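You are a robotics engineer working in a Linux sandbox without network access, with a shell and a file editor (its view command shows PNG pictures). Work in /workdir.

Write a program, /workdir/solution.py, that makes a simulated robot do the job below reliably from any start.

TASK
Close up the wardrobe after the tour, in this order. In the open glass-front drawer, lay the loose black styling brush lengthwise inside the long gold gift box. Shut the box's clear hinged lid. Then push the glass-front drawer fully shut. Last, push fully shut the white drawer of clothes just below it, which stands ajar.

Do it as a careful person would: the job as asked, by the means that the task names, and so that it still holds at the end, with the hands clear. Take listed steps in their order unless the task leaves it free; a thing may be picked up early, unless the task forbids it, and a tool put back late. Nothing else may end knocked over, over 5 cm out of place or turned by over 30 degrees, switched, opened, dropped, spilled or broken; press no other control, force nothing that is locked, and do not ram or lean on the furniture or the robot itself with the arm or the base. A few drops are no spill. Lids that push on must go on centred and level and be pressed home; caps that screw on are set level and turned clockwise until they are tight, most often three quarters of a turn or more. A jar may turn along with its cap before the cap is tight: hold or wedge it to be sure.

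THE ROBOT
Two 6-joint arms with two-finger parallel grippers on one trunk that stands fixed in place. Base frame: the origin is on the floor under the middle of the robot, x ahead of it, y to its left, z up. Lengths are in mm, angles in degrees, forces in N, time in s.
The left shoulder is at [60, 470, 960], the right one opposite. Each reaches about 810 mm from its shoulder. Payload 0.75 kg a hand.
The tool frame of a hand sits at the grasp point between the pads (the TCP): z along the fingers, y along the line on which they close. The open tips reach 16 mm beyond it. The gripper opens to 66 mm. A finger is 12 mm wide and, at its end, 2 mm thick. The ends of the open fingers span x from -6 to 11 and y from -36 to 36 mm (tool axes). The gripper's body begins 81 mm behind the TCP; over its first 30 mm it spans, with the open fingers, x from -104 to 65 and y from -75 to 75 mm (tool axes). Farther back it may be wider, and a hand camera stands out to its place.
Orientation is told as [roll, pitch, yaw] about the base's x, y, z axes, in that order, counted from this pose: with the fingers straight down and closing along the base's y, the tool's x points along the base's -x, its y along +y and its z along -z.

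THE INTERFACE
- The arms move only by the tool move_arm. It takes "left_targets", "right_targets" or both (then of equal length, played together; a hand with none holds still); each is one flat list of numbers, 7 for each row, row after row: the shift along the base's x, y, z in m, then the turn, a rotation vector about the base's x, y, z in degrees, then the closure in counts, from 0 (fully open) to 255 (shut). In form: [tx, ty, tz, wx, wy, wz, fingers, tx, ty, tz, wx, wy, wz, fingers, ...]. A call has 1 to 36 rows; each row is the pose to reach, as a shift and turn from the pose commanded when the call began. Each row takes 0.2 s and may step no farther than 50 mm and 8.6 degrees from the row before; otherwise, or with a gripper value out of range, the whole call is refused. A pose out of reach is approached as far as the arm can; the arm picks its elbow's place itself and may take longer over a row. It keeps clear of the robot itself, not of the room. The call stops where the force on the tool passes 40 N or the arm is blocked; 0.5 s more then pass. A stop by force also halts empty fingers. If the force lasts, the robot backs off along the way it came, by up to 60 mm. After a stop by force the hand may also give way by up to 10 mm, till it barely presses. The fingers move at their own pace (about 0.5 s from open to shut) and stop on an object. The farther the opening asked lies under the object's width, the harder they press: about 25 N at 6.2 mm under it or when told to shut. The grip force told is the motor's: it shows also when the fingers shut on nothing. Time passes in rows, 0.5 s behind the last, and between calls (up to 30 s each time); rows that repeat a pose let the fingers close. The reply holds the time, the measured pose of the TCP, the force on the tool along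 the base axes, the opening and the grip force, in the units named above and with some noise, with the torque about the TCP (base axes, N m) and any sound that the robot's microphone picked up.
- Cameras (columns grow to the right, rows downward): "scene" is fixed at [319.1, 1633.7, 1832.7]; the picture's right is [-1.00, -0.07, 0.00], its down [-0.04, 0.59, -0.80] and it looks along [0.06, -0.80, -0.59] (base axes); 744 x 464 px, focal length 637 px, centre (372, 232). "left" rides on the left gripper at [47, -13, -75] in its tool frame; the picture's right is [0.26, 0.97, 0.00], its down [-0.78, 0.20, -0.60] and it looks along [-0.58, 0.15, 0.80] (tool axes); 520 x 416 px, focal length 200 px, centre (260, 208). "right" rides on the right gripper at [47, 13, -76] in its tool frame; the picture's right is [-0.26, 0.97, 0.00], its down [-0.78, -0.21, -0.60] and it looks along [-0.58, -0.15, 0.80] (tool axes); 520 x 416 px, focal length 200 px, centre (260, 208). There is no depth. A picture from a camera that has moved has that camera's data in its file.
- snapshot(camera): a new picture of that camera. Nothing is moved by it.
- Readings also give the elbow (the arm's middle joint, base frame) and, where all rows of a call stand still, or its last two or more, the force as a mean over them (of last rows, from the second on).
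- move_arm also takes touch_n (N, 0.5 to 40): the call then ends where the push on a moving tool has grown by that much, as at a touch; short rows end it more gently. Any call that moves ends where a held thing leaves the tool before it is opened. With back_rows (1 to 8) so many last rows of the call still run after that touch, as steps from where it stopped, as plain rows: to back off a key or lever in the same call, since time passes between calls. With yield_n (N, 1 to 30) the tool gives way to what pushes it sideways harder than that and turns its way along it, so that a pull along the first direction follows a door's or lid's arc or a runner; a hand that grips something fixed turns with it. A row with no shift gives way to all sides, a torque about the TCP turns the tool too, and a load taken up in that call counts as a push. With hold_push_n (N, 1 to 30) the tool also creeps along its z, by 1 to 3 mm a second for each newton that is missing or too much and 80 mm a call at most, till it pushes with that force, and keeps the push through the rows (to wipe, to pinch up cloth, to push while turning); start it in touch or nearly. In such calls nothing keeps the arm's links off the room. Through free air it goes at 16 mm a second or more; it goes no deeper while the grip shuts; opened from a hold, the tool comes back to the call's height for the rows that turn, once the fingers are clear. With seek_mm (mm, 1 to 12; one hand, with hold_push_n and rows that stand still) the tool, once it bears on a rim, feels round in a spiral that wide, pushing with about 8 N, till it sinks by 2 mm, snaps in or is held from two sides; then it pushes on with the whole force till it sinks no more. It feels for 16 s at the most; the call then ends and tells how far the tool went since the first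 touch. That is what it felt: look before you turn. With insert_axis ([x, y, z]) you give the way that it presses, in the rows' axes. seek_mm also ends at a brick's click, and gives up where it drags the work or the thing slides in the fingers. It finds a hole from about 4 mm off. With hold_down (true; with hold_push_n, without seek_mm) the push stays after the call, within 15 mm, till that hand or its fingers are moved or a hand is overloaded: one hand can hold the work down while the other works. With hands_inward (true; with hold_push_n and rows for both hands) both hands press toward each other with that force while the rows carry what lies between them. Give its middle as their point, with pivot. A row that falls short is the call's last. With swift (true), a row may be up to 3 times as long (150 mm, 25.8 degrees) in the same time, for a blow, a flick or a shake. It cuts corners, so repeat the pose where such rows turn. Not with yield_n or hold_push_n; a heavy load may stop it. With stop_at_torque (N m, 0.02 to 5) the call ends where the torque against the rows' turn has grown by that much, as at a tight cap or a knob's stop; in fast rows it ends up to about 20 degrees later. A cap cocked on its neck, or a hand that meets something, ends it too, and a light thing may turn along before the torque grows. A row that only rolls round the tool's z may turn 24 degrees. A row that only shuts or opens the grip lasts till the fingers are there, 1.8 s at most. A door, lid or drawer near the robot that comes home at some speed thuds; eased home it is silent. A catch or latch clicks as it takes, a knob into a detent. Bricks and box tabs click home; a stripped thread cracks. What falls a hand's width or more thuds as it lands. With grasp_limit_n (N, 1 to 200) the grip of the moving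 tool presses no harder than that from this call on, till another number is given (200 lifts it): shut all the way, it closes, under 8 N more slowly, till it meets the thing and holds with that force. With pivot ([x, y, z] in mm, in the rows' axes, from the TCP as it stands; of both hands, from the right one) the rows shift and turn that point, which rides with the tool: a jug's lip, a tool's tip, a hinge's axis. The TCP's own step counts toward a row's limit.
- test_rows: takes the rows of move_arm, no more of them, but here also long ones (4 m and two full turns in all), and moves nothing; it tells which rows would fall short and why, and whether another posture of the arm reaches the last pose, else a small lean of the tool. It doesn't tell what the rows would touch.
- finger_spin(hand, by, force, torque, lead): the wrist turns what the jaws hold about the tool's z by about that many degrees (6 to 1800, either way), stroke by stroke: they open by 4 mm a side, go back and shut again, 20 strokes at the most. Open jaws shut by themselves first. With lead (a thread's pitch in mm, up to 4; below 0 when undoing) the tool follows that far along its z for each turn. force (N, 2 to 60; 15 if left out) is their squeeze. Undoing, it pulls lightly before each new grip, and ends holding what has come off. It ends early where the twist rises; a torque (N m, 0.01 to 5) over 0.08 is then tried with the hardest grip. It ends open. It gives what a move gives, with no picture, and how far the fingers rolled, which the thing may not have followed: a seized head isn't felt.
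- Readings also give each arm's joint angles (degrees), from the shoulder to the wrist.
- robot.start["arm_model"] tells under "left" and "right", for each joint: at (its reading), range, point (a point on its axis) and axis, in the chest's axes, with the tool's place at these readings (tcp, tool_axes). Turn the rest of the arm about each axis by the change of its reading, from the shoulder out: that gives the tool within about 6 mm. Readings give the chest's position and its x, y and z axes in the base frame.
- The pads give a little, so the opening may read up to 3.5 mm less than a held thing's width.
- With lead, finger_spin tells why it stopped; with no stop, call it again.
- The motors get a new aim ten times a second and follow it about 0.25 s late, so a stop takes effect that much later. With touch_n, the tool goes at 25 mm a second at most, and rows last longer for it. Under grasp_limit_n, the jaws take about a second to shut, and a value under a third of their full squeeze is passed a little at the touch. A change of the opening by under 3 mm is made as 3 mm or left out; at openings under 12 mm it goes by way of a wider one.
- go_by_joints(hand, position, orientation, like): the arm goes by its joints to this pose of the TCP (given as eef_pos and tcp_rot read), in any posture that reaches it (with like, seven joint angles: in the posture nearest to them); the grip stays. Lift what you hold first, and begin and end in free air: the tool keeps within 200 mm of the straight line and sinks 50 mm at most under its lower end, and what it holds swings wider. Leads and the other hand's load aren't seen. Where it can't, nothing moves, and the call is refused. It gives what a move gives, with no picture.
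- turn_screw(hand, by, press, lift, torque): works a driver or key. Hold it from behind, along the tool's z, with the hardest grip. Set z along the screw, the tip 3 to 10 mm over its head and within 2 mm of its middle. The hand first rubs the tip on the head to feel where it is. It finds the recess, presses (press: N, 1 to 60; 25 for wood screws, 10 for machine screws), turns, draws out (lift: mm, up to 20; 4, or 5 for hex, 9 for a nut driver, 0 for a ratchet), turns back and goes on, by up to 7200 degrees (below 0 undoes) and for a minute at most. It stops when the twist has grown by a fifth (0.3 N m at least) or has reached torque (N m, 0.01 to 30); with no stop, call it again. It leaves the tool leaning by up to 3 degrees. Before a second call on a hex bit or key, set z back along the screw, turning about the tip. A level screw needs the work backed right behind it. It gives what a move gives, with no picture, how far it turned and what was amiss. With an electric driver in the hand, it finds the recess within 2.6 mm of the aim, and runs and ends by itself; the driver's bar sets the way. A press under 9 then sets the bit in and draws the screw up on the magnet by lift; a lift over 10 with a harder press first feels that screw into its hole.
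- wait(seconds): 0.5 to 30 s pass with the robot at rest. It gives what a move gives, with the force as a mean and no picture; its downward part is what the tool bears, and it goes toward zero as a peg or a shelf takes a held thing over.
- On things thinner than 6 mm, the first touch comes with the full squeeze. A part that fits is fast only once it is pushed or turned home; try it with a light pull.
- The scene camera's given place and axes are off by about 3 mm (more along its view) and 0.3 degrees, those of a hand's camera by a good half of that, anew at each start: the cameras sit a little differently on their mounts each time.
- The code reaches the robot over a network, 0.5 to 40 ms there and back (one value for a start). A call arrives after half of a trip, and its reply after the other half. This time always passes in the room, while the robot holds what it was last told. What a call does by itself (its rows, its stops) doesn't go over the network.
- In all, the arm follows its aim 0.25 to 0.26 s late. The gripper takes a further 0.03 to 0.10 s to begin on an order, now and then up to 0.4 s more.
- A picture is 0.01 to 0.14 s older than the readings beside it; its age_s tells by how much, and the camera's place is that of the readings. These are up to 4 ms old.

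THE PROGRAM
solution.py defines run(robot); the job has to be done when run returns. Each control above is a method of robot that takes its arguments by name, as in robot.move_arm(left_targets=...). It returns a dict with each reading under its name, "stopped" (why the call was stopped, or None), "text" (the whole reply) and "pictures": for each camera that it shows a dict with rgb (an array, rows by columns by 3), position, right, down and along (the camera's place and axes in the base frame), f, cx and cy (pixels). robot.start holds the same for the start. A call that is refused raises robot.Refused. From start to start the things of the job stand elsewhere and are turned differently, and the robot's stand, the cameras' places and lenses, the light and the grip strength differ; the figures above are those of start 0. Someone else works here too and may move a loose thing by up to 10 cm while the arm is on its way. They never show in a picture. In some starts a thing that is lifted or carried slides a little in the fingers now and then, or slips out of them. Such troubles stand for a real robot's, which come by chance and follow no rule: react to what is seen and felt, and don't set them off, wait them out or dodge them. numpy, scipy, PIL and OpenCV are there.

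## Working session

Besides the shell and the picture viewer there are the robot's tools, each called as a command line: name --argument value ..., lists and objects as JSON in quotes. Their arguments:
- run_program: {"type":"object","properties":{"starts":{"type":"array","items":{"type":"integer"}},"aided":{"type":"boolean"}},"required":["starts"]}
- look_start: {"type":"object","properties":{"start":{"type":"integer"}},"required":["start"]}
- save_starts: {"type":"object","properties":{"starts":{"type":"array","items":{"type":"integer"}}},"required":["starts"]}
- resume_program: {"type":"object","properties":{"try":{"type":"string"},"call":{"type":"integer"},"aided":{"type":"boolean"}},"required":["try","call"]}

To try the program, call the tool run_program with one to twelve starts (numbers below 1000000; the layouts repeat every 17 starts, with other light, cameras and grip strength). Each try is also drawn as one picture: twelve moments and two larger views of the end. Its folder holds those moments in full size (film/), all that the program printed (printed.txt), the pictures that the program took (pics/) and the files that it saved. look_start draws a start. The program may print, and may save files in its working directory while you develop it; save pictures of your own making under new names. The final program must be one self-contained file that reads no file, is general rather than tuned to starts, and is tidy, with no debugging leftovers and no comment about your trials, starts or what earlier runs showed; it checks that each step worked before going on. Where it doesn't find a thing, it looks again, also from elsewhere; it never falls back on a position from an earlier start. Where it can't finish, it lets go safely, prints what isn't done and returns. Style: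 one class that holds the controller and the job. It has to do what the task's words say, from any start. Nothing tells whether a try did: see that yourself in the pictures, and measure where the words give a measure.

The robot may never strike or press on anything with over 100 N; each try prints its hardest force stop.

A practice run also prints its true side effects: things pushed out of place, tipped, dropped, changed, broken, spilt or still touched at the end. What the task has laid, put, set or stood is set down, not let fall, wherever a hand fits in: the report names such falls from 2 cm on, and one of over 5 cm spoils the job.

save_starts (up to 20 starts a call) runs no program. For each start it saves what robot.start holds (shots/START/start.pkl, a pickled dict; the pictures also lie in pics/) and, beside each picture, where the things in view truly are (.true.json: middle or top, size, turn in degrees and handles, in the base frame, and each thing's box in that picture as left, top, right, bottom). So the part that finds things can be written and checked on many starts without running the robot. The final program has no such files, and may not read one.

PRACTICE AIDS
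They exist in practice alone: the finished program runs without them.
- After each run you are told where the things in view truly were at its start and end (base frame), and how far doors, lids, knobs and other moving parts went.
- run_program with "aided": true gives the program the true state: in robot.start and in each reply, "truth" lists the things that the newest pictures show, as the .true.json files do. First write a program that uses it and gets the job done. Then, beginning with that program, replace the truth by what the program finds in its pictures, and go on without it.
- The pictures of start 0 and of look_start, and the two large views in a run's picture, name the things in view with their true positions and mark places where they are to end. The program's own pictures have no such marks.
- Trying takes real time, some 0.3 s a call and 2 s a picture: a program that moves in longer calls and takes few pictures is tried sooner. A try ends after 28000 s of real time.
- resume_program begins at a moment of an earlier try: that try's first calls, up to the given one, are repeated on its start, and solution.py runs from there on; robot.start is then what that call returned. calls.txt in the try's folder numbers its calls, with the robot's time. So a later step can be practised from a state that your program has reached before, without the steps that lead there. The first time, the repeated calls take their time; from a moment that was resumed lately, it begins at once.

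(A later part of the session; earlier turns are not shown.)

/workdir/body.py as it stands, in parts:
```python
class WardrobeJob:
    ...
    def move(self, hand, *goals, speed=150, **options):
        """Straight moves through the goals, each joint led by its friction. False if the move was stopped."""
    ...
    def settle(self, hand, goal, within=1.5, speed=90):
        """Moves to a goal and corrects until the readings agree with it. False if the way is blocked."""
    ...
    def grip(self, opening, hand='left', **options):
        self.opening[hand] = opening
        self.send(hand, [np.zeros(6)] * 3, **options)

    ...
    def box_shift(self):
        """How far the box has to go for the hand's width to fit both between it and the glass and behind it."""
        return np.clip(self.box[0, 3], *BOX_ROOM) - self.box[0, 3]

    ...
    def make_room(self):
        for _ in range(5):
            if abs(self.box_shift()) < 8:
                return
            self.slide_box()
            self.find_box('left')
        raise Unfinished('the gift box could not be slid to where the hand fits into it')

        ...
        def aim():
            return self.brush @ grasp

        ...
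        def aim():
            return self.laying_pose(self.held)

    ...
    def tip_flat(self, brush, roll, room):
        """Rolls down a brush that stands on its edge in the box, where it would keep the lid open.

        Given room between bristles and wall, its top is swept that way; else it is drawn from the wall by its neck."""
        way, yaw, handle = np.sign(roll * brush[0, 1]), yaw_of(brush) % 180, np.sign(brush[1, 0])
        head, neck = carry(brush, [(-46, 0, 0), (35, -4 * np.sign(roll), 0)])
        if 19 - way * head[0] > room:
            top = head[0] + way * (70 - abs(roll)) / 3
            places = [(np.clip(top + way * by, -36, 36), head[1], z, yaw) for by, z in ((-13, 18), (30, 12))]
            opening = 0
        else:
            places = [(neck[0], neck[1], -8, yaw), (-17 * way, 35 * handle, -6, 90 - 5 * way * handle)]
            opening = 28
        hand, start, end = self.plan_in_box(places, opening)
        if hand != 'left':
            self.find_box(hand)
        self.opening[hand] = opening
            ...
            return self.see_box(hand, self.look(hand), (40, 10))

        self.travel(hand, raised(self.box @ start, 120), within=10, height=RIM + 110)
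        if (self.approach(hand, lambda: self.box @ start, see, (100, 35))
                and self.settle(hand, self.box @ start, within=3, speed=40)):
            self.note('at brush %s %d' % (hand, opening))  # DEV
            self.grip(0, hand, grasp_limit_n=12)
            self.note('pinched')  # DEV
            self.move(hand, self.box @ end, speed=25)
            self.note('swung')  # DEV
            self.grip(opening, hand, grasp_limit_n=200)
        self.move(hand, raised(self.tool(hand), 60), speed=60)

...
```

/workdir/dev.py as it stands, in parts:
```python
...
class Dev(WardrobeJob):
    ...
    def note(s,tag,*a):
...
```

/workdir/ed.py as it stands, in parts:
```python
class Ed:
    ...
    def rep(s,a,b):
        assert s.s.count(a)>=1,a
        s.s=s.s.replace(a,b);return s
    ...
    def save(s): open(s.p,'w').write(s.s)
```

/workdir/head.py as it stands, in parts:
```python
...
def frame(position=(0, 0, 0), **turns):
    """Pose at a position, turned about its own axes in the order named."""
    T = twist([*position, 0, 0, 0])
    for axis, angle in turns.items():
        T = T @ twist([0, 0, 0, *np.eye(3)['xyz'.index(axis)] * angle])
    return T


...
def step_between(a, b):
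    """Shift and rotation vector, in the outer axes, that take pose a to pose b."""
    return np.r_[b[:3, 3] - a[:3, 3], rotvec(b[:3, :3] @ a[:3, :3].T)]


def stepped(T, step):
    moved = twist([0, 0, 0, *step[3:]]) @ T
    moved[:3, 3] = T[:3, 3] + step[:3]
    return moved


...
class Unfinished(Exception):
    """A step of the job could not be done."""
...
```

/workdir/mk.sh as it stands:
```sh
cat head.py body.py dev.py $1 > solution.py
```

```bash
cd /workdir && for f in x7.py x8.py x9.py x6.py al.sh lg.sh hl.sh ed.py dev.py; do echo "=== $f"; cat $f; done
```

```text
=== x7.py

class Drop(Dev):
    dropped=False
    def approach(s,hand,aim,see,rises):
        if s.held is not None and not s.dropped:
            s.dropped=True
            rng=np.random.default_rng(int(abs(s.drawer[:2,3].sum())*1000))
            super().approach(hand,aim,see,[55])
            dx=rng.choice([-1,1])*rng.uniform(24,28)
            g=frame((dx,rng.uniform(-5,5),rng.uniform(45,60)))@aim()
            if dx<0: g=stepped(g,np.array([0,0,0,0,8.,0]))
            s.settle(hand,g,speed=50)
            s.opening[hand]=62;s.grip(62);s.note('DROPPED %.0f'%dx);s.grip(0)
        return super().approach(hand,aim,see,rises)
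    def shut_lid(s): s.note('END');raise Unfinished('end')
Dev=Drop
=== x8.py

class Res(Dev):
    first=True
    def fetch_brush(s):
        if s.first: s.first=False;s.note('DROPPED');raise Slipped
        super().fetch_brush()
    def shut_glass_drawer(s): raise Unfinished('end')
Dev=Res
=== x9.py

class Res(Dev):
    first=True
    def fetch_brush(s):
        s.note('DROPPED');raise Slipped
    def move(s,hand,*goals,speed=150,**o):
        if speed==25:
            now=s.tool(hand);st=step_between(now,goals[0])
            for f in np.linspace(0,1,7)[1:]:
                super().move(hand,stepped(now,st*f),speed=25);s.note('step');s.look(hand)
            raise Unfinished('end')
        return super().move(hand,*goals,speed=speed,**o)
Dev=Res
=== x6.py

class Short(Dev):
    def shut_glass_drawer(s): raise Unfinished('end of test')
Dev=Short
=== al.sh
for r in runs/$1*; do echo == $r; sh hl.sh 400 $(basename $r) | sed -n '/DROPPED/,$p' | grep -vE ' [lr] box .* sh [0-9.]+ \[|held sh| brush z' | sed -E 's/ \[\[.*//' | head -${2:-14}; done
=== lg.sh
for r in "$@"; do echo == $r; sed 's/, / /g; s/\.0\b//g; s/left hand out of reach approached as far as the arm can/OOR/; s/passed its limit at/LIM/' runs/$r/log.txt | cut -c1-175; done
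=== hl.sh
n=$1; shift
for r in "$@"; do sh lg.sh $r | sed -E 's/box \[[^]]*\] t[0-9]+ lid [0-9.]+ //; s/ q \[[^]]*\]//; s/ off \[[^]]*\]//' | grep -vE "^(  File|    [a-z]|Trace)" | head -$n | cut -c1-150; done
=== ed.py
class Ed:
    def __init__(s,p): s.p=p;s.s=open(p).read()
    def rep(s,a,b):
        assert s.s.count(a)>=1,a
        s.s=s.s.replace(a,b);return s
    def block(s,a,b,new):
        i=s.s.index(a);k=s.s.index(b,i);s.s=s.s[:i]+new+s.s[k:];return s
    def save(s): open(s.p,'w').write(s.s)
=== dev.py


import pickle, traceback
def six(T): return np.r_[T[:3,3],rotvec(T)].round(1).tolist()
def xyy(T): return [*T[:2,3].round(1).tolist(),round(float(yaw_of(T)),1)]
LOG=[]
def log(*a): LOG.append(' '.join(str(x) for x in a))
class Dev(WardrobeJob):
    n=0;T={};pend=None;fmax=0;TD=None
    def __init__(s,robot):
        super().__init__(robot);s.upd(robot.start);snap=robot.snapshot
        class R:
            start=robot.start;Refused=robot.Refused
            def __getattr__(_,k): return getattr(robot,k)
            def snapshot(_,camera):
                rep=snap(camera=camera);s.upd(rep);s.pic=dict(rep['pictures'][camera]);return rep
        s.robot=R();s.keys={l.split(':')[0] for l in robot.start['text'].split('\n')}
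    def upd(s,rep):
        for t in rep.get('truth') or []: s.T[t['name']]=t
        if s.TD is None and 'glass-front drawer' in s.T:
            t=s.T['glass-front drawer'];o=np.array(t['handles'][0]);c=np.array(t['centre']);a=np.degrees(np.arctan2(*(c-o)[1::-1]));o[2]=0;s.TD=frame(o,z=a)@frame((2,0,0))
    def true(s):
        if s.TD is None: return None,None
        b=s.T['gift box'];r=s.T.get('styling brush')
        return inv(s.TD)@frame([*b['centre'][:2],RIM],z=b['yaw']%180-90),r and inv(s.TD)@frame(r['centre'],z=r['yaw'])
    def send(s,hand,steps,**o):
        ok=super().send(hand,steps,**o);r=s.reading;s.h=hand
        extra=[l[:110] for l in r['text'].split('\n') if l.startswith('heard') or 'out of reach' in l]
        if not ok or extra: log('  !!',r['time'],hand,r[hand+'_eef_pos'],r[hand+'_contact_force'],(r['stopped'] or '').replace('the force on the tool','')[11:62],extra)
        return ok
    def look(s,cam,*a,**k):
        v=super().look(cam,*a,**k);s.n+=1;s.cur=dict(n=s.n,cam=cam,pic=s.pic,reading={k:x for k,x in s.reading.items() if k not in('pictures','truth','arm_model')},T=dict(s.T),TD=s.TD,calls=[],
          state=dict(drawer=s.drawer,box=s.box,brush=s.brush,held=s.held,offset=dict(s.offset),offset_at_box=s.offset_at_box,askew=s.askew,tumbled=s.tumbled,brush_edges=s.brush_edges),caller=traceback.extract_stack()[-2].name)
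        s.save();return v
    def save(s): pickle.dump(s.cur,open('p%03d.pkl'%s.cur['n'],'wb'))
    def search(s,*a,**k):
        r=super().search(*a,**k);s.sc=r[1];return r
    def find_glass(s,*a,**k):
        r=super().find_glass(*a,**k);s.gc=r[1];return r
    def fit(s,view,edges,*a,**k):
        r=super().fit(view,edges,*a,**k);s.sh=s.share(r[2]);s.cur['calls'].append(view['dbg']);s.save();return r
    def locate(s,hand,view,edges,*a,**k):
        s.sh=s.gc=0;r=super().locate(hand,view,edges,*a,**k);isbox=edges is BOX_EDGES;t=s.true()[0 if isbox else 1]
        log('%3d'%s.n,hand[0],'box' if isbox else 'brush','z%d'%s.tool(hand)[2,3],'sc %.2f gl %.3f sh %.2f'%(s.sc,s.gc,s.sh),r is not None and xyy(r),'true',t is not None and xyy(t),'off',s.offset[hand].round(1).tolist(),'ends %d'%np.nansum(view['good'][52:]) if isbox and r is not None else ('z %.0f p %.0f r %.0f tz %.0f t%s'%(r[2,3],-np.degrees(np.arcsin(r[2,0])),np.degrees(np.arcsin(r[2,1])),t[2,3] if t is not None else 0,s.T.get('styling brush',{}).get('tilt')) if (s.askew or s.tumbled) and r is not None else ''))
        return r
    def see_held(s,*a,**k):
        hand='left';s.sh=0;old=s.held;r=super().see_held(*a,**k)
        log('%3d'%s.n,'held sh %.2f'%s.sh,'w',s.reading[hand+'_width'],r is not None and six(inv(old)@s.held));return r
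    def note(s,tag,*a):
        h=getattr(s,'h','left');r=s.reading
        if tag=='plan':
            g=a[1];log('PLAN direct',a[0],'end',np.sign(g[0,0]),'x %.0f tilt %.0f lean %.0f room %.0f'%(g[0,3],np.degrees(np.arcsin(g[0,2]))*np.sign(g[0,0]),np.degrees(np.arcsin(g[2,1])),s.clearance(s.brush@g,a[2])));return
        if tag=='lie': log('LIE %.2f %.2f'%a);return
        if tag=='seated': log('SEATED sc %.2f roll %d'%a[:2],a[2],a[3].round(0).tolist());return
        if tag=='glass': log('GLASS',a[0] is not None and xyy(a[0]),'%.3f'%a[1],'tip',s.tip().round().tolist(),'now',s.T.get('glass-front drawer',{}).get('now'));return
        msg=''
        if s.TD is not None:
            s.robot.snapshot(camera='scene');b,br=s.true()
            if tag in('push','home'): msg='glass %s low %s'%(s.T['glass-front drawer']['now'],s.T.get('sweater drawer',{}).get('now'))
            else: msg='box %s t%s lid %s brush %s t%s'%(xyy(b),s.T['gift box']['tilt'],s.T['gift box lid']['now'],br is not None and [*xyy(br),br[2,3].item()],s.T.get('styling brush',{}).get('tilt'))
        log('  >',tag,r['time'],s.tool(h)[:3,3].round(1).tolist(),'F',r[h+'_contact_force'],'w',r[h+'_width'],'q',[round(r[h+'_joint angles'][i]) for i in (1,4,5)],msg)
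def run(robot):
    j=Dev(robot)
    try: j.run()
    except Exception: log(traceback.format_exc()[-600:])
    open('log.txt','w').write('\n'.join(LOG))
    print('\n'.join(l[:150] for l in LOG if l.startswith(('Trace',)) or 'Error' in l or 'Unfinished' in l)[-500:])
```

```bash
cd /workdir && python - <<'E'
from ed import Ed
e=Ed('body.py')
e.rep("""            self.move(hand, self.box @ end, speed=25)
            self.note('swung')""","""            for share in np.linspace(0, 1, 7)[1:]:
                self.move(hand, self.box @ stepped(start, share * step_between(start, end)), speed=25)
            self.note('swung')""")
e.rep("((-13, 18), (30, 12))","((-13, 18), (30, 14))")
e.save()
E
sh mk.sh x8.py; for r in runs/048*; do grep -m1 ' box ' $r/log.txt | cut -c1-120; done; for r in runs/05[01]*; do grep -m1 ' box ' $r/log.txt | cut -c1-120; done
```

```text
  2 l box z875 sc 0.82 gl 0.080 sh 0.94 [58.9, -333.4, 0.6] true [62.0, -334.0, -0.4] off [0.7, 0.9, -5.0, 0.7, -3.7, -4
  2 l box z881 sc 0.89 gl 0.088 sh 0.86 [63.1, -331.3, 0.9] true [61.8, -333.0, 0.0] off [1.3, 0.2, -1.9, 0.9, -0.7, -2.
  2 l box z884 sc 0.67 gl 0.071 sh 0.81 [63.2, -335.9, -0.1] true [62.5, -333.7, 0.4] off [-2.4, 1.5, 3.2, 0.0, 0.6, -1.
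  2 l box z881 sc 0.84 gl 0.073 sh 0.96 [60.0, -333.0, 0.2] true [62.8, -333.3, -0.2] off [-3.1, -0.2, -1.1, 0.2, -0.8, 
  2 l box z884 sc 0.85 gl 0.079 sh 1.00 [62.3, -338.1, -0.3] true [62.4, -333.3, 0.1] off [2.7, 2.6, 5.1, -0.2, -0.1, 0.
  2 l box z874 sc 0.70 gl 0.090 sh 0.82 [61.4, -321.8, 0.1] true [62.8, -333.5, 0.2] off [-5.6, -3.0, 1.4, -1.5, 0.3, -0
  2 l box z882 sc 0.91 gl 0.082 sh 0.99 [61.7, -335.1, -0.3] true [61.8, -333.2, -0.2] off [-3.8, 0.7, 3.0, -0.0, -1.5, 
  2 l box z878 sc 0.76 gl 0.076 sh 0.90 [61.3, -333.2, 0.5] true [62.8, -333.3, -0.2] off [-2.8, -2.3, -1.7, -0.7, -0.9,
  2 l box z882 sc 0.74 gl 0.076 sh 0.86 [63.1, -331.0, -0.0] true [63.1, -333.8, -0.2] off [-1.9, 0.4, -1.0, 1.1, 0.7, 3
  2 l box z894 sc 0.46 gl 0.055 sh 0.93 [62.6, -335.1, 0.2] true [62.2, -333.6, -0.4] off [-6.0, -4.9, 13.6, -2.5, 1.6, 
  2 l box z883 sc 0.68 gl 0.071 sh 0.86 [62.3, -336.1, -0.0] true [62.5, -333.7, 0.4] off [-3.5, 1.6, 3.0, 0.0, 0.6, -1.
  2 l box z880 sc 0.84 gl 0.073 sh 0.97 [60.1, -332.7, 0.0] true [62.8, -333.3, -0.2] off [-3.1, -0.1, -1.2, 0.3, -0.8, 
  2 l box z874 sc 0.72 gl 0.086 sh 0.82 [61.2, -321.5, 0.1] true [62.8, -333.5, 0.2] off [-5.7, -3.0, 1.1, -1.5, 0.2, -0
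  2 l box z883 sc 0.91 gl 0.079 sh 1.00 [60.6, -335.0, -0.5] true [61.8, -333.2, -0.2] off [-3.9, 1.1, 4.2, 0.2, -1.3, -
  2 l box z878 sc 0.74 gl 0.076 sh 0.86 [60.1, -333.5, 0.5] true [62.8, -333.3, -0.2] off [-2.1, -1.9, -1.6, -0.7, -0.4,grep: runs/048_start1000/log.txt: No such file or directory
grep: runs/048_start1001/log.txt: No such file or directory
grep: runs/048_start1002/log.txt: No such file or directory
grep: runs/048_start1003/log.txt: No such file or directory
grep: runs/048_start1004/log.txt: No such file or directory
grep: runs/048_start1005/log.txt: No such file or directory
grep: runs/048_start1006/log.txt: No such file or directory
grep: runs/048_start1007/log.txt: No such file or directory
grep: runs/048_start1008/log.txt: No such file or directory
grep: runs/048_start1009/log.txt: No such file or directory
```

resume_program --try "050_start308" --call 67 --aided true

```text
start 308: the program ran to its end; ended at 204 s after 74 calls; force stops 0; side effects: none; picture: runs/062_start308/film.png
truly, at the start (base frame, mm): styling brush middle [335.0, 258.0, 705.0], turned 132.0 degrees; gift box middle [356.0, -124.0, 717.0], turned -85.0 degrees; gift box lid middle [419.0, -119.0, 794.0], turned to 110.0 degrees (shut 0.0, open 130.0); glass-front drawer middle [544.0, 228.0, 709.0], slid to 360.0 (shut 0.0, open 420.0); mascara tube middle [346.0, 3.0, 694.0], turned -84.0 degrees; headphones middle [618.0, -112.0, 722.0], turned -85.0 degrees; battery case middle [514.0, 90.0, 728.0], turned -84.0 degrees
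truly, at the end (base frame, mm): styling brush middle [401.0, -121.0, 725.0], turned -83.0 degrees; gift box middle [387.0, -129.0, 717.0], turned -84.0 degrees; gift box lid middle [386.0, -130.0, 749.0], turned to -0.0 degrees (shut 0.0, open 130.0); glass-front drawer middle [544.0, 228.0, 709.0], slid to 360.0 (shut 0.0, open 420.0); mascara tube middle [346.0, 3.0, 694.0], turned -84.0 degrees; headphones middle [618.0, -112.0, 722.0], turned -85.0 degrees; battery case middle [514.0, 90.0, 728.0], turned -84.0 degrees; microphone case middle [528.0, 438.0, 781.0], turned -81.0 degrees; ring light case middle [597.0, 449.0, 723.0], turned -85.0 degrees
truly, parts that move: gift box lid turns from 0 (shut) to 130 (open) degrees: 110 at the start, -0 to 130 on the way, -0 at the end; glass-front drawer slides from 0 (shut) to 420 (open) mm: 360 at the start, 360 to 360 on the way, 360 at the end; sweater drawer slides from 0 (shut) to 420 (open) mm: 90 at the start, 90 to 90 on the way, 90 at the end
Stopped: end. Not done: shutting the glass-front drawer, shutting the white drawer.
```

resume_program --try "050_start303" --call 88 --aided true

```text
start 303: the program ran to its end; ended at 173 s after 49 calls; force stops 0; side effects: none; picture: runs/063_start303/film.png
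truly, at the start (base frame, mm): styling brush middle [337.0, 179.0, 705.0], turned -102.0 degrees; gift box middle [288.0, -149.0, 717.0], turned -89.0 degrees; gift box lid middle [351.0, -150.0, 794.0], turned to 110.0 degrees (shut 0.0, open 130.0); glass-front drawer middle [504.0, 187.0, 709.0], slid to 360.0 (shut 0.0, open 420.0); microphone case middle [505.0, 397.0, 781.0], turned -85.0 degrees; battery case middle [463.0, 51.0, 728.0], turned -88.0 degrees; mascara tube middle [289.0, -21.0, 694.0], turned -88.0 degrees; rolled socks middle [767.0, 239.0, 905.0], turned -60.0 degrees; ring light case middle [575.0, 402.0, 723.0], turned -89.0 degrees; camera middle [628.0, 88.0, 730.0], turned -79.0 degrees; memory card case middle [379.0, 465.0, 708.0], turned -89.0 degrees; headphones middle [550.0, -158.0, 722.0], turned -89.0 degrees; rolled belt middle [798.0, 59.0, 899.0], turned -79.0 degrees; sock drawer middle [826.0, 190.0, 912.0], slid to 0.0 (shut 0.0, open 420.0)
truly, at the end (base frame, mm): styling brush middle [342.0, -141.0, 725.0], turned -84.0 degrees; gift box middle [323.0, -147.0, 717.0], turned -90.0 degrees; gift box lid middle [322.0, -149.0, 749.0], turned to -0.0 degrees (shut 0.0, open 130.0); glass-front drawer middle [504.0, 187.0, 709.0], slid to 360.0 (shut 0.0, open 420.0); mascara tube middle [289.0, -21.0, 694.0], turned -88.0 degrees; headphones middle [550.0, -158.0, 722.0], turned -89.0 degrees; battery case middle [463.0, 51.0, 728.0], turned -88.0 degrees; microphone case middle [505.0, 397.0, 781.0], turned -85.0 degrees; ring light case middle [575.0, 402.0, 723.0], turned -89.0 degrees; plug charger middle [679.0, -62.0, 698.0], turned -59.0 degrees; camera middle [628.0, 88.0, 730.0], turned -79.0 degrees
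truly, parts that move: gift box lid turns from 0 (shut) to 130 (open) degrees: 110 at the start, -0 to 130 on the way, -0 at the end; glass-front drawer slides from 0 (shut) to 420 (open) mm: 360 at the start, 360 to 360 on the way, 360 at the end; sock drawer slides from 0 (shut) to 420 (open) mm: 0 at the start, 0 to 0 on the way, 0 at the end; sweater drawer slides from 0 (shut) to 420 (open) mm: 90 at the start, 90 to 90 on the way, 90 at the end
Stopped: end. Not done: shutting the glass-front drawer, shutting the white drawer.
```

```bash
cd /workdir && sh al.sh 062 24; sh al.sh 063 24
```

```text
== runs/062_start308
  > DROPPED 95.3 [88.8 -310.1 879.3] F [3.2 -5 6.2] w 66 brush [112.8 -346 -88.2 730] t58
SEATED sc 0.62 roll 58 [17.9 -6.3 -90] [20 19 61 19 6 18]
  > at brush right 28 120 [109.3 -374.6 739] F [-9.1 -11 4.6] w 27.9 brush [112.8 -346 -88.2 730] t58
  > pinched 122 [108.6 -373.6 738.8] F [-2.7 -3.2 4.3] w 15.5 brush [111.8 -345.9 -88.2 732] t69
  > swung 128 [79.9 -368.8 742.9] F [-11.6 -11.2 2.5] w 12.7 brush [74.6 -335.4 -83.2 735] t66
SEATED sc 0.70 roll 58 [-16.4 3.6 -86] [-11 10 76 4 19 7]
  > at brush right 0 160.3 [56 -286.1 766.1] F [-0.9 -3.5 4.7] w 0 brush [75.5 -336.5 -85.2 730] t58
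  > pinched 161.4 [56 -286.3 765.7] F [-0.1 0.4 4.8] w 0 brush [75.5 -336.5 -85.2 730] t58
  > swung 167.2 [101 -282.3 763.1] F [11 15.6 -5.7] w 0 brush [108.9 -334.5 -88.2 725] t0
SEATED sc 0.85 roll 0 [15.2 7.1 -90] [132 29 21 35 14 8]
  > arc 196.2 [70.4 -335.6 779] F [4.1 2.6 5.4] w 0 brush [107.9 -334.5 -88.2 725] t0
  > pressed 8 198.2 [68.9 -335.8 768.5] F [3.5 1.1 13.1] w 0 brush [107.9 -334.5 -88.2 725] t0
  !! 200.1 right [363.6 -132.4 760.6] [2 -1.5 19.5]  ['heard: click']
  > pressed 15 200.1 [69 -335.7 767.2] F [2 -1.5 19.5] w 0 box [93.2 -341.1 0.8] t0 lid -0 brush [107.9 -334.5 -88.2 725] t0
== runs/063_start303
  > DROPPED 104.3 [95.4 -300.2 887.3] F [-10.1 16.8 1.5] w 65.9 brush [93.5 -328 -73.6 730] t58
SEATED sc 0.62 roll 58 [-3 4.5 -74] [3 7 62 19 -7 -6]
  > at brush right 0 127 [71.5 -288.4 766.8] F [-7.4 -8.5 4.2] w 0 brush [93.5 -328 -73.6 730] t58
  > pinched 128.2 [71.5 -288.4 766.7] F [-7.4 -8.6 5] w 0 brush [93.5 -328 -73.6 730] t58
  > swung 134.1 [113.4 -288.6 762.4] F [7.6 12.4 -5.4] w 0 brush [117.6 -326.3 -83.6 725] t0
SEATED sc 0.81 roll 0 [19.5 7.5 -84] [121 32 -7 34 8 9]
  > arc 163.6 [76.8 -342.4 779] F [2.8 2.7 5.9] w 0 brush [116.6 -326.3 -84.6 725] t0
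  > pressed 8 165.6 [74.3 -342.1 768.6] F [0.9 -1 16.3] w 0 brush [116.6 -326.3 -84.6 725] t0
  > pressed 15 167.6 [74.3 -342 768.3] F [3 0 18.8] w 0 brush [116.6 -326.3 -84.6 725] t0
  !! 169.6 right [300.9 -152.4 765.6] [1.8 -4.6 28.7]  ['heard: click']
  > pressed 22 169.6 [74.6 -342 766.2] F [1.8 -4.6 28.7] w 0 box [97.5 -332.1 -0.6] t0 lid -0 brush [116.6 -326.3 -84.6 725] t0
```

resume_program --try "048_start1001" --call 44 --aided true

```text
start 1001: the program ran to its end; ended at 154 s after 72 calls; force stops 0; side effects: none; picture: runs/064_start1001/film.png
truly, at the start (base frame, mm): styling brush middle [324.0, 340.0, 705.0], turned -87.0 degrees; gift box middle [341.0, -52.0, 717.0], turned -85.0 degrees; gift box lid middle [405.0, -48.0, 794.0], turned to 110.0 degrees (shut 0.0, open 130.0); glass-front drawer middle [529.0, 300.0, 709.0], slid to 360.0 (shut 0.0, open 420.0); mascara tube middle [332.0, 75.0, 694.0], turned -84.0 degrees; microphone case middle [512.0, 510.0, 781.0], turned -81.0 degrees; battery case middle [499.0, 162.0, 728.0], turned -84.0 degrees; headphones middle [604.0, -39.0, 722.0], turned -85.0 degrees
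truly, at the end (base frame, mm): styling brush middle [375.0, -49.0, 725.0], turned -87.0 degrees; gift box middle [360.0, -49.0, 717.0], turned -88.0 degrees; gift box lid middle [359.0, -50.0, 749.0], turned to -0.0 degrees (shut 0.0, open 130.0); glass-front drawer middle [529.0, 300.0, 709.0], slid to 360.0 (shut 0.0, open 420.0); mascara tube middle [332.0, 75.0, 694.0], turned -84.0 degrees; headphones middle [604.0, -39.0, 722.0], turned -85.0 degrees; battery case middle [499.0, 162.0, 728.0], turned -84.0 degrees; microphone case middle [512.0, 510.0, 781.0], turned -81.0 degrees; memory card case middle [381.0, 567.0, 708.0], turned -85.0 degrees; filter wallet middle [279.0, 651.0, 689.0], turned -85.0 degrees; power bank middle [372.0, 704.0, 728.0], turned -85.0 degrees; ring light case middle [581.0, 521.0, 723.0], turned -85.0 degrees; plug charger middle [724.0, 67.0, 698.0], turned -55.0 degrees
truly, parts that move: gift box lid turns from 0 (shut) to 130 (open) degrees: 110 at the start, -0 to 130 on the way, -0 at the end; glass-front drawer slides from 0 (shut) to 420 (open) mm: 360 at the start, 360 to 360 on the way, 360 at the end
Stopped: end. Not done: shutting the glass-front drawer, shutting the white drawer.
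```

resume_program --try "051_start306" --call 102 --aided true

```text
start 306: the program ran to its end; ended at 195 s after 62 calls; force stops 0; side effects: none; picture: runs/065_start306/film.png
truly, at the start (base frame, mm): styling brush middle [409.0, 519.0, 705.0], turned -105.0 degrees; gift box middle [347.0, 149.0, 717.0], turned -95.0 degrees; gift box lid middle [410.0, 142.0, 794.0], turned to 110.0 degrees (shut 0.0, open 130.0); glass-front drawer middle [596.0, 461.0, 709.0], slid to 360.0 (shut 0.0, open 420.0); mascara tube middle [361.0, 276.0, 694.0], turned -94.0 degrees; headphones middle [607.0, 114.0, 722.0], turned -95.0 degrees; battery case middle [542.0, 330.0, 728.0], turned -94.0 degrees
truly, at the end (base frame, mm): styling brush middle [353.0, 151.0, 725.0], turned 85.0 degrees; gift box middle [365.0, 148.0, 717.0], turned -95.0 degrees; gift box lid middle [365.0, 146.0, 749.0], turned to -0.0 degrees (shut 0.0, open 130.0); glass-front drawer middle [596.0, 461.0, 709.0], slid to 360.0 (shut 0.0, open 420.0); sweater drawer middle [827.0, 440.0, 523.0], slid to 90.0 (shut 0.0, open 420.0); mascara tube middle [361.0, 276.0, 694.0], turned -94.0 degrees; headphones middle [607.0, 114.0, 722.0], turned -95.0 degrees; battery case middle [542.0, 330.0, 728.0], turned -94.0 degrees; shoe wax lid middle [670.0, -510.0, 867.0], turned -95.0 degrees; plug charger middle [745.0, 196.0, 698.0], turned -65.0 degrees; tin of shoe wax middle [670.0, -510.0, 860.0], turned -95.0 degrees
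truly, parts that move: gift box lid turns from 0 (shut) to 130 (open) degrees: 110 at the start, -0 to 130 on the way, -0 at the end; glass-front drawer slides from 0 (shut) to 420 (open) mm: 360 at the start, 360 to 360 on the way, 360 at the end; sweater drawer slides from 0 (shut) to 420 (open) mm: 90 at the start, 90 to 90 on the way, 90 at the end
Stopped: end. Not done: shutting the glass-front drawer, shutting the white drawer.
```

```bash
cd /workdir && sh al.sh 064 24; sh al.sh 065 24
```

```text
== runs/064_start1001
  > DROPPED 66.4 [86.5 -319.7 870.2] F [1.5 -2.4 5.5] w 65.9 brush [96.2 -341.4 -101.2 730] t58
SEATED sc 0.58 roll 58 [2.8 -9.1 -102] [11 11 54 8 -10 -2]
  > at brush right 28 90 [89.5 -374 740.1] F [-14 -17 4.7] w 28.2 brush [96.2 -341.4 -101.2 730] t58
  > pinched 91.7 [89.4 -374 740.2] F [-4.4 -5.9 4.9] w 15 brush [94.2 -341.2 -102.2 730] t59
  > swung 97.1 [81.1 -368.7 742.7] F [-14 -18.4 3.7] w 12.8 brush [73.8 -333.3 -85.2 732] t66
SEATED sc 0.60 roll 58 [-17.9 3.3 -88] [-21 14 57 6 24 6]
  > at brush left 0 116.9 [61.4 -283.9 766.3] F [3 -5.5 4.9] w 0 brush [75.7 -334.5 -88.2 730] t58
  > pinched 118.1 [61.8 -283.6 765.7] F [2.6 -4.8 4.9] w 0 brush [75.7 -334.5 -88.2 730] t58
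  > swung 123.7 [104.4 -281.9 757.8] F [9.5 -16.6 -5.9] w 0 brush [106.8 -335.4 -89.2 725] t0
SEATED sc 0.80 roll 0 [13.5 -1.8 -90] [120 37 14 27 10 7]
  > arc 146.4 [70.5 -332.7 776.9] F [3.2 4.1 5] w 0 brush [96.9 -333.4 -92.2 725] t0
  > pressed 8 148.3 [69.2 -332.4 768.4] F [4 1.1 14.2] w 0 brush [96.9 -333.4 -92.2 725] t0
  !! 150.3 right [346.5 -54.7 764.9] [4.1 1.2 19.2]  ['heard: click']
  > pressed 15 150.3 [69.1 -332.1 766.3] F [4.1 1.2 19.2] w 0 box [82 -332.1 -3.2] t0 lid -0 brush [96.9 -333.4 -92.2 725] t0
== runs/065_start306
  > DROPPED 136.8 [88.4 -325.1 877.2] F [0.7 1.6 6] w 66 brush [72.4 -328.6 89.2 728] t64
SEATED sc 0.57 roll 58 [-18 2.9 90] [8 13 52 26 9 12]
  > at brush left 28 145.1 [76 -298.4 741.3] F [-9 6.9 5.7] w 28 brush [72.4 -328.6 89.2 728] t64
  > pinched 147 [77.7 -299 740.6] F [-10 7.3 4.4] w 15.2 brush [74.3 -327.4 89.2 728] t74
  > swung 153 [106.7 -300.7 741.7] F [10.4 -9.3 -3] w 13.6 brush [108.7 -330.3 92.2 731] t71
SEATED sc 0.66 roll 58 [12 1.5 90] [8 12 68 15 2 3]
  > at brush left 0 165.6 [111.3 -378.9 766] F [-8.1 10.1 5.5] w 0 brush [104.7 -330.6 89.2 730] t58
  > pinched 166.8 [111.4 -378.9 765.9] F [-8.5 11.1 5.8] w 0 brush [104.7 -330.6 89.2 730] t58
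  > swung 172.4 [68.5 -380.4 762.3] F [-11.7 10.8 4.2] w 0 brush [76.5 -330.2 89.2 725] t0
SEATED sc 0.81 roll 0 [-15 1.5 90] [122 30 17 22 8 4]
  > arc 188.4 [66.8 -332.3 778.3] F [3.2 -1.7 5.3] w 0 brush [68.5 -329.9 90.2 725] t0
  > pressed 8 190.3 [64.5 -332.8 768.4] F [0.5 3.4 15] w 0 brush [68.5 -329.9 90.2 725] t0
  !! 192.2 left [344.8 150.6 766.1] [1.9 1.7 20.9]  ['heard: click']
  > pressed 15 192.2 [64.6 -333.1 766.6] F [1.9 1.7 20.9] w 0 box [80.8 -332.8 0.2] t0 lid -0 brush [68.5 -329.9 90.2 725] t0
```

```bash
cd /workdir && python - <<'E'
from ed import Ed
e=Ed('body.py')
e.rep("""        way, yaw, handle = np.sign(roll * brush[0, 1])""","""        if self.box_shift() * brush[0, 3] < 0:
            self.make_room()
        way, yaw, handle = np.sign(roll * brush[0, 1])""")
e.save()
E
cat > x11.py <<'E'

class Drop(Dev):
    dropped=False
    def approach(s,hand,aim,see,rises):
        if s.held is not None and not s.dropped:
            s.dropped=True
            rng=np.random.default_rng(int(abs(s.drawer[:2,3].sum())*1000))
            super().approach(hand,aim,see,[55])
            dx=rng.choice([-1,1])*rng.uniform(20,28)
            g=frame((dx,rng.uniform(-5,5),rng.uniform(45,60)))@aim()
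            if dx<0: g=stepped(g,np.array([0,0,0,0,8.,0]))
            s.settle(hand,g,speed=50)
            s.opening[hand]=62;s.grip(62);s.note('DROPPED %.0f'%dx);s.grip(0)
        return super().approach(hand,aim,see,rises)
    def shut_glass_drawer(s): s.note('END');raise Unfinished('end')
Dev=Drop
E
sh mk.sh x11.py
```

```text
(no output)
```

run_program --starts '[311,312,313,314,315,316,317,318]' --aided true

```text
start 311: the program ran to its end; ended at 213 s after 157 calls; force stops 0; side effects: none; picture: runs/066_start311/film.png
truly, at the start (base frame, mm): styling brush middle [375.0, 210.0, 705.0], turned -89.0 degrees; gift box middle [329.0, -141.0, 717.0], turned -87.0 degrees; gift box lid middle [392.0, -139.0, 794.0], turned to 110.0 degrees (shut 0.0, open 130.0); glass-front drawer middle [533.0, 203.0, 709.0], slid to 360.0 (shut 0.0, open 420.0); battery case middle [497.0, 66.0, 728.0], turned -86.0 degrees; microphone case middle [526.0, 413.0, 781.0], turned -83.0 degrees; mascara tube middle [325.0, -13.0, 694.0], turned -86.0 degrees; headphones middle [591.0, -140.0, 722.0], turned -87.0 degrees; memory card case middle [398.0, 477.0, 708.0], turned -87.0 degrees; ring light case middle [596.0, 421.0, 723.0], turned -87.0 degrees; camera middle [660.0, 108.0, 730.0], turned -77.0 degrees; rolled socks middle [793.0, 265.0, 905.0], turned -58.0 degrees
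truly, at the end (base frame, mm): styling brush middle [351.0, -133.0, 725.0], turned -93.0 degrees; gift box middle [355.0, -140.0, 717.0], turned -86.0 degrees; gift box lid middle [354.0, -141.0, 749.0], turned to -0.0 degrees (shut 0.0, open 130.0); glass-front drawer middle [533.0, 203.0, 709.0], slid to 360.0 (shut 0.0, open 420.0); mascara tube middle [325.0, -13.0, 694.0], turned -86.0 degrees; headphones middle [591.0, -140.0, 722.0], turned -87.0 degrees; battery case middle [497.0, 66.0, 728.0], turned -86.0 degrees; memory card case middle [398.0, 477.0, 708.0], turned -87.0 degrees; filter wallet middle [300.0, 565.0, 689.0], turned -87.0 degrees; power bank middle [396.0, 614.0, 728.0], turned -87.0 degrees; ring light case middle [596.0, 421.0, 723.0], turned -87.0 degrees; plug charger middle [717.0, -39.0, 698.0], turned -57.0 degrees
truly, parts that move: gift box lid turns from 0 (shut) to 130 (open) degrees: 110 at the start, -0 to 130 on the way, -0 at the end; glass-front drawer slides from 0 (shut) to 420 (open) mm: 360 at the start, 360 to 360 on the way, 360 at the end
Stopped: end. Not done: shutting the glass-front drawer, shutting the white drawer.

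start 312: the program ran to its end; ended at 190 s after 133 calls; force stops 0; side effects: none; picture: runs/066_start312/film.png
truly, at the start (base frame, mm): styling brush middle [353.0, 288.0, 705.0], turned 67.0 degrees; gift box middle [332.0, -125.0, 717.0], turned -88.0 degrees; gift box lid middle [395.0, -123.0, 794.0], turned to 110.0 degrees (shut 0.0, open 130.0); glass-front drawer middle [538.0, 217.0, 709.0], slid to 360.0 (shut 0.0, open 420.0); mascara tube middle [329.0, 3.0, 694.0], turned -87.0 degrees; headphones middle [594.0, -126.0, 722.0], turned -88.0 degrees; battery case middle [501.0, 81.0, 728.0], turned -87.0 degrees
truly, at the end (base frame, mm): styling brush middle [374.0, -127.0, 725.0], turned -88.0 degrees; gift box middle [358.0, -124.0, 717.0], turned -89.0 degrees; gift box lid middle [357.0, -125.0, 749.0], turned to -0.0 degrees (shut 0.0, open 130.0); glass-front drawer middle [538.0, 217.0, 709.0], slid to 360.0 (shut 0.0, open 420.0); mascara tube middle [329.0, 3.0, 694.0], turned -87.0 degrees; headphones middle [594.0, -126.0, 722.0], turned -88.0 degrees; battery case middle [501.0, 81.0, 728.0], turned -87.0 degrees; microphone case middle [533.0, 427.0, 781.0], turned -84.0 degrees; memory card case middle [405.0, 492.0, 708.0], turned -88.0 degrees; plug charger middle [721.0, -26.0, 698.0], turned -58.0 degrees; ring light case middle [603.0, 435.0, 723.0], turned -88.0 degrees
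truly, parts that move: gift box lid turns from 0 (shut) to 130 (open) degrees: 110 at the start, -0 to 130 on the way, -0 at the end; glass-front drawer slides from 0 (shut) to 420 (open) mm: 360 at the start, 360 to 360 on the way, 360 at the end
Stopped: end. Not done: shutting the glass-front drawer, shutting the white drawer.

start 313: the program ran to its end; ended at 307 s after 234 calls; force stops 0; side effects: gold box was pushed out of place; picture: runs/066_start313/film.png
truly, at the start (base frame, mm): styling brush middle [298.0, 311.0, 705.0], turned 121.0 degrees; gift box middle [336.0, -88.0, 717.0], turned -84.0 degrees; gift box lid middle [399.0, -82.0, 794.0], turned to 110.0 degrees (shut 0.0, open 130.0); glass-front drawer middle [517.0, 268.0, 709.0], slid to 360.0 (shut 0.0, open 420.0); mascara tube middle [324.0, 39.0, 694.0], turned -83.0 degrees; battery case middle [490.0, 129.0, 728.0], turned -83.0 degrees; headphones middle [598.0, -70.0, 722.0], turned -84.0 degrees; microphone case middle [496.0, 477.0, 781.0], turned -80.0 degrees
truly, at the end (base frame, mm): styling brush middle [403.0, -83.0, 725.0], turned -96.0 degrees; gift box middle [391.0, -79.0, 717.0], turned -93.0 degrees; gift box lid middle [390.0, -81.0, 749.0], turned to -0.0 degrees (shut 0.0, open 130.0); glass-front drawer middle [517.0, 268.0, 709.0], slid to 359.8 (shut 0.0, open 420.0); mascara tube middle [323.0, 41.0, 694.0], turned -81.0 degrees; headphones middle [598.0, -70.0, 722.0], turned -84.0 degrees; battery case middle [490.0, 129.0, 728.0], turned -83.0 degrees; microphone case middle [496.0, 477.0, 781.0], turned -80.0 degrees; filter wallet middle [260.0, 614.0, 689.0], turned -84.0 degrees; power bank middle [352.0, 669.0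, 728.0], turned -84.0 degrees; plug charger middle [716.0, 39.0, 698.0], turned -54.0 degrees; ring light case middle [565.0, 490.0, 723.0], turned -84.0 degrees; camera middle [650.0, 182.0, 730.0], turned -74.0 degrees
truly, parts that move: gift box lid turns from 0 (shut) to 130 (open) degrees: 110 at the start, -0 to 130 on the way, -0 at the end; glass-front drawer slides from 0 (shut) to 420 (open) mm: 360 at the start, 359.8 to 360 on the way, 359.8 at the end
Stopped: end. Not done: shutting the glass-front drawer, shutting the white drawer.

start 314: the program ran to its end; ended at 193 s after 153 calls; force stops 0; side effects: none; picture: runs/066_start314/film.png
truly, at the start (base frame, mm): styling brush middle [322.0, 278.0, 705.0], turned -94.0 degrees; gift box middle [326.0, -100.0, 717.0], turned -88.0 degrees; gift box lid middle [389.0, -98.0, 794.0], turned to 110.0 degrees (shut 0.0, open 130.0); glass-front drawer middle [531.0, 243.0, 709.0], slid to 360.0 (shut 0.0, open 420.0); microphone case middle [524.0, 453.0, 781.0], turned -84.0 degrees; mascara tube middle [323.0, 27.0, 694.0], turned -87.0 degrees; headphones middle [589.0, -100.0, 722.0], turned -88.0 degrees; battery case middle [494.0, 106.0, 728.0], turned -87.0 degrees; rolled socks middle [791.0, 304.0, 905.0], turned -59.0 degrees; ring light case middle [594.0, 461.0, 723.0], turned -88.0 degrees; memory card case middle [396.0, 517.0, 708.0], turned -88.0 degrees; rolled socks middle [787.0, 414.0, 905.0], turned -66.0 degrees; camera middle [658.0, 148.0, 730.0], turned -78.0 degrees
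truly, at the end (base frame, mm): styling brush middle [381.0, -94.0, 731.0], turned -92.0 degrees; gift box middle [368.0, -96.0, 717.0], turned -88.0 degrees; gift box lid middle [446.0, -95.0, 786.0], turned to 130.0 degrees (shut 0.0, open 130.0); glass-front drawer middle [534.0, 243.0, 709.0], slid to 356.7 (shut 0.0, open 420.0); sweater drawer middle [762.0, 253.0, 523.0], slid to 90.0 (shut 0.0, open 420.0); mascara tube middle [326.0, 28.0, 694.0], turned -87.0 degrees; battery case middle [498.0, 106.0, 728.0], turned -87.0 degrees; headphones middle [592.0, -100.0, 722.0], turned -88.0 degrees; camera middle [661.0, 148.0, 730.0], turned -78.0 degrees; plug charger middle [718.0, 1.0, 698.0], turned -58.0 degrees; wristwatch middle [788.0, -76.0, 885.0], turned 2.0 degrees
truly, parts that move: gift box lid turns from 0 (shut) to 130 (open) degrees: 110 at the start, 110 to 130 on the way, 130 at the end; glass-front drawer slides from 0 (shut) to 420 (open) mm: 360 at the start, 356.7 to 360 on the way, 356.7 at the end; sweater drawer slides from 0 (shut) to 420 (open) mm: 90 at the start, 90 to 90 on the way, 90 at the end
Stopped: the hand does not fit round the brush. Not done: laying the brush in the gift box, shutting the box's lid, shutting the glass-front drawer, shutting the white drawer.

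start 315: the program ran to its end; ended at 127 s after 89 calls; force stops 0; side effects: none; picture: runs/066_start315/film.png
truly, at the start (base frame, mm): styling brush middle [302.0, 313.0, 705.0], turned 112.0 degrees; gift box middle [330.0, -66.0, 717.0], turned -84.0 degrees; gift box lid middle [393.0, -61.0, 794.0], turned to 110.0 degrees (shut 0.0, open 130.0); glass-front drawer middle [512.0, 289.0, 709.0], slid to 360.0 (shut 0.0, open 420.0); battery case middle [485.0, 150.0, 728.0], turned -83.0 degrees; mascara tube middle [319.0, 61.0, 694.0], turned -83.0 degrees; headphones middle [592.0, -50.0, 722.0], turned -84.0 degrees; microphone case middle [493.0, 498.0, 781.0], turned -80.0 degrees; camera middle [645.0, 203.0, 730.0], turned -74.0 degrees
truly, at the end (base frame, mm): styling brush middle [364.0, -61.0, 725.0], turned -81.0 degrees; gift box middle [345.0, -61.0, 717.0], turned -86.0 degrees; gift box lid middle [344.0, -63.0, 749.0], turned to -0.0 degrees (shut 0.0, open 130.0); glass-front drawer middle [512.0, 289.0, 709.0], slid to 360.0 (shut 0.0, open 420.0); mascara tube middle [319.0, 61.0, 694.0], turned -83.0 degrees; headphones middle [592.0, -50.0, 722.0], turned -84.0 degrees; battery case middle [485.0, 150.0, 728.0], turned -83.0 degrees; microphone case middle [493.0, 498.0, 781.0], turned -80.0 degrees; memory card case middle [361.0, 554.0, 708.0], turned -84.0 degrees; filter wallet middle [257.0, 636.0, 689.0], turned -84.0 degrees; power bank middle [350.0, 691.0, 728.0], turned -84.0 degrees; ring light case middle [562.0, 510.0, 723.0], turned -84.0 degrees
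truly, parts that move: gift box lid turns from 0 (shut) to 130 (open) degrees: 110 at the start, -0 to 130 on the way, -0 at the end; glass-front drawer slides from 0 (shut) to 420 (open) mm: 360 at the start, 360 to 360 on the way, 360 at the end
Stopped: end. Not done: shutting the glass-front drawer, shutting the white drawer.

start 316: the program ran to its end; ended at 150 s after 101 calls; force stops 0; side effects: none; picture: runs/066_start316/film.png
truly, at the start (base frame, mm): styling brush middle [340.0, 281.0, 705.0], turned -112.0 degrees; gift box middle [317.0, -89.0, 717.0], turned -87.0 degrees; gift box lid middle [381.0, -87.0, 794.0], turned to 110.0 degrees (shut 0.0, open 130.0); glass-front drawer middle [519.0, 255.0, 709.0], slid to 360.0 (shut 0.0, open 420.0); rolled socks middle [670.0, 313.0, 905.0], turned -86.0 degrees; microphone case middle [511.0, 465.0, 781.0], turned -83.0 degrees; rolled belt middle [689.0, 133.0, 899.0], turned -87.0 degrees; mascara tube middle [313.0, 38.0, 694.0], turned -86.0 degrees; headphones middle [580.0, -87.0, 722.0], turned -87.0 degrees; battery case middle [484.0, 118.0, 728.0], turned -86.0 degrees; rolled socks middle [658.0, 533.0, 905.0], turned -100.0 degrees; ring light case middle [581.0, 473.0, 723.0], turned -87.0 degrees; memory card case middle [383.0, 528.0, 708.0], turned -87.0 degrees; camera middle [647.0, 161.0, 730.0], turned -77.0 degrees
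truly, at the end (base frame, mm): styling brush middle [358.0, -84.0, 725.0], turned 89.0 degrees; gift box middle [341.0, -88.0, 717.0], turned -88.0 degrees; gift box lid middle [340.0, -89.0, 749.0], turned to -0.0 degrees (shut 0.0, open 130.0); glass-front drawer middle [519.0, 255.0, 709.0], slid to 360.0 (shut 0.0, open 420.0); mascara tube middle [313.0, 38.0, 694.0], turned -86.0 degrees; headphones middle [580.0, -87.0, 722.0], turned -87.0 degrees; battery case middle [484.0, 118.0, 728.0], turned -86.0 degrees; microphone case middle [511.0, 465.0, 781.0], turned -83.0 degrees; memory card case middle [383.0, 528.0, 708.0], turned -87.0 degrees; rolled socks middle [664.0, 423.0, 905.0], turned -93.0 degrees; filter wallet middle [284.0, 616.0, 689.0], turned -87.0 degrees; power bank middle [380.0, 665.0, 728.0], turned -87.0 degrees; rolled socks middle [658.0, 533.0, 905.0], turned -100.0 degrees; rolled socks middle [670.0, 313.0, 905.0], turned -86.0 degrees; ring light case middle [581.0, 473.0, 723.0], turned -87.0 degrees; rolled belt middle [689.0, 133.0, 899.0], turned -87.0 degrees
truly, parts that move: gift box lid turns from 0 (shut) to 130 (open) degrees: 110 at the start, -0 to 130 on the way, -0 at the end; glass-front drawer slides from 0 (shut) to 420 (open) mm: 360 at the start, 360 to 360 on the way, 360 at the end
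Stopped: end. Not done: shutting the glass-front drawer, shutting the white drawer.

start 317: the program ran to its end; ended at 250 s after 181 calls; force stops 0; side effects: none; picture: runs/066_start317/film.png
truly, at the start (base frame, mm): styling brush middle [367.0, 298.0, 705.0], turned 92.0 degrees; gift box middle [391.0, -131.0, 717.0], turned -84.0 degrees; gift box lid middle [455.0, -125.0, 793.0], turned to 111.2 degrees (shut 0.0, open 130.0); glass-front drawer middle [537.0, 228.0, 709.0], slid to 360.0 (shut 0.0, open 420.0); mascara tube middle [346.0, -2.0, 694.0], turned -82.0 degrees; battery case middle [511.0, 89.0, 728.0], turned -82.0 degrees; headphones middle [620.0, -109.0, 722.0], turned -83.0 degrees; microphone case middle [514.0, 437.0, 781.0], turned -79.0 degrees
truly, at the end (base frame, mm): styling brush middle [369.0, -136.0, 725.0], turned -76.0 degrees; gift box middle [381.0, -128.0, 717.0], turned -78.0 degrees; gift box lid middle [380.0, -129.0, 749.0], turned to -0.0 degrees (shut 0.0, open 130.0); glass-front drawer middle [531.0, 228.0, 709.0], slid to 365.7 (shut 0.0, open 420.0); mascara tube middle [340.0, -3.0, 694.0], turned -82.0 degrees; headphones middle [615.0, -110.0, 722.0], turned -83.0 degrees; battery case middle [505.0, 89.0, 728.0], turned -82.0 degrees; microphone case middle [508.0, 437.0, 781.0], turned -79.0 degrees; memory card case middle [376.0, 491.0, 708.0], turned -83.0 degrees; ring light case middle [577.0, 450.0, 723.0], turned -83.0 degrees; camera middle [665.0, 143.0, 730.0], turned -73.0 degrees
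truly, parts that move: gift box lid turns from 0 (shut) to 130 (open) degrees: 111.2 at the start, -0 to 130 on the way, -0 at the end; glass-front drawer slides from 0 (shut) to 420 (open) mm: 360 at the start, 360 to 365.7 on the way, 365.7 at the end
Stopped: end. Not done: shutting the glass-front drawer, shutting the white drawer.

start 318: the program ran to its end; ended at 205 s after 145 calls; force stops 0; side effects: none; picture: runs/066_start318/film.png
truly, at the start (base frame, mm): styling brush middle [356.0, 277.0, 705.0], turned 105.0 degrees; gift box middle [325.0, -131.0, 717.0], turned -88.0 degrees; gift box lid middle [389.0, -129.0, 794.0], turned to 110.0 degrees (shut 0.0, open 130.0); glass-front drawer middle [531.0, 212.0, 709.0], slid to 360.0 (shut 0.0, open 420.0); microphone case middle [525.0, 421.0, 781.0], turned -84.0 degrees; mascara tube middle [322.0, -3.0, 694.0], turned -87.0 degrees; battery case middle [494.0, 75.0, 728.0], turned -87.0 degrees; memory card case middle [397.0, 486.0, 708.0], turned -88.0 degrees; headphones middle [588.0, -131.0, 722.0], turned -88.0 degrees
truly, at the end (base frame, mm): styling brush middle [408.0, 325.0, 702.0], turned 86.0 degrees; gift box middle [354.0, -128.0, 717.0], turned -88.0 degrees; gift box lid middle [432.0, -127.0, 786.0], turned to 130.0 degrees (shut 0.0, open 130.0); glass-front drawer middle [531.0, 212.0, 709.0], slid to 360.0 (shut 0.0, open 420.0); sweater drawer middle [763.0, 221.0, 523.0], slid to 90.0 (shut 0.0, open 420.0); microphone case middle [525.0, 422.0, 781.0], turned -84.0 degrees; memory card case middle [397.0, 486.0, 708.0], turned -88.0 degrees; ring light case middle [595.0, 429.0, 723.0], turned -88.0 degrees; battery case middle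 [494.0, 75.0, 728.0], turned -87.0 degrees; filter wallet middle [299.0, 575.0, 689.0], turned -88.0 degrees; power bank middle [395.0, 623.0, 728.0], turned -88.0 degrees; mascara tube middle [322.0, -3.0, 694.0], turned -87.0 degrees; camera middle [658.0, 117.0, 730.0], turned -78.0 degrees; rolled socks middle [787.0, 383.0, 905.0], turned -66.0 degrees; rolled socks middle [792.0, 273.0, 905.0], turned -59.0 degrees
truly, parts that move: gift box lid turns from 0 (shut) to 130 (open) degrees: 110 at the start, 110 to 130 on the way, 130 at the end; glass-front drawer slides from 0 (shut) to 420 (open) mm: 360 at the start, 360 to 360 on the way, 360 at the end; sweater drawer slides from 0 (shut) to 420 (open) mm: 90 at the start, 90 to 90 on the way, 90 at the end
Stopped: the brush could not be picked up. Not done: laying the brush in the gift box, shutting the box's lid, shutting the glass-front drawer, shutting the white drawer.
```

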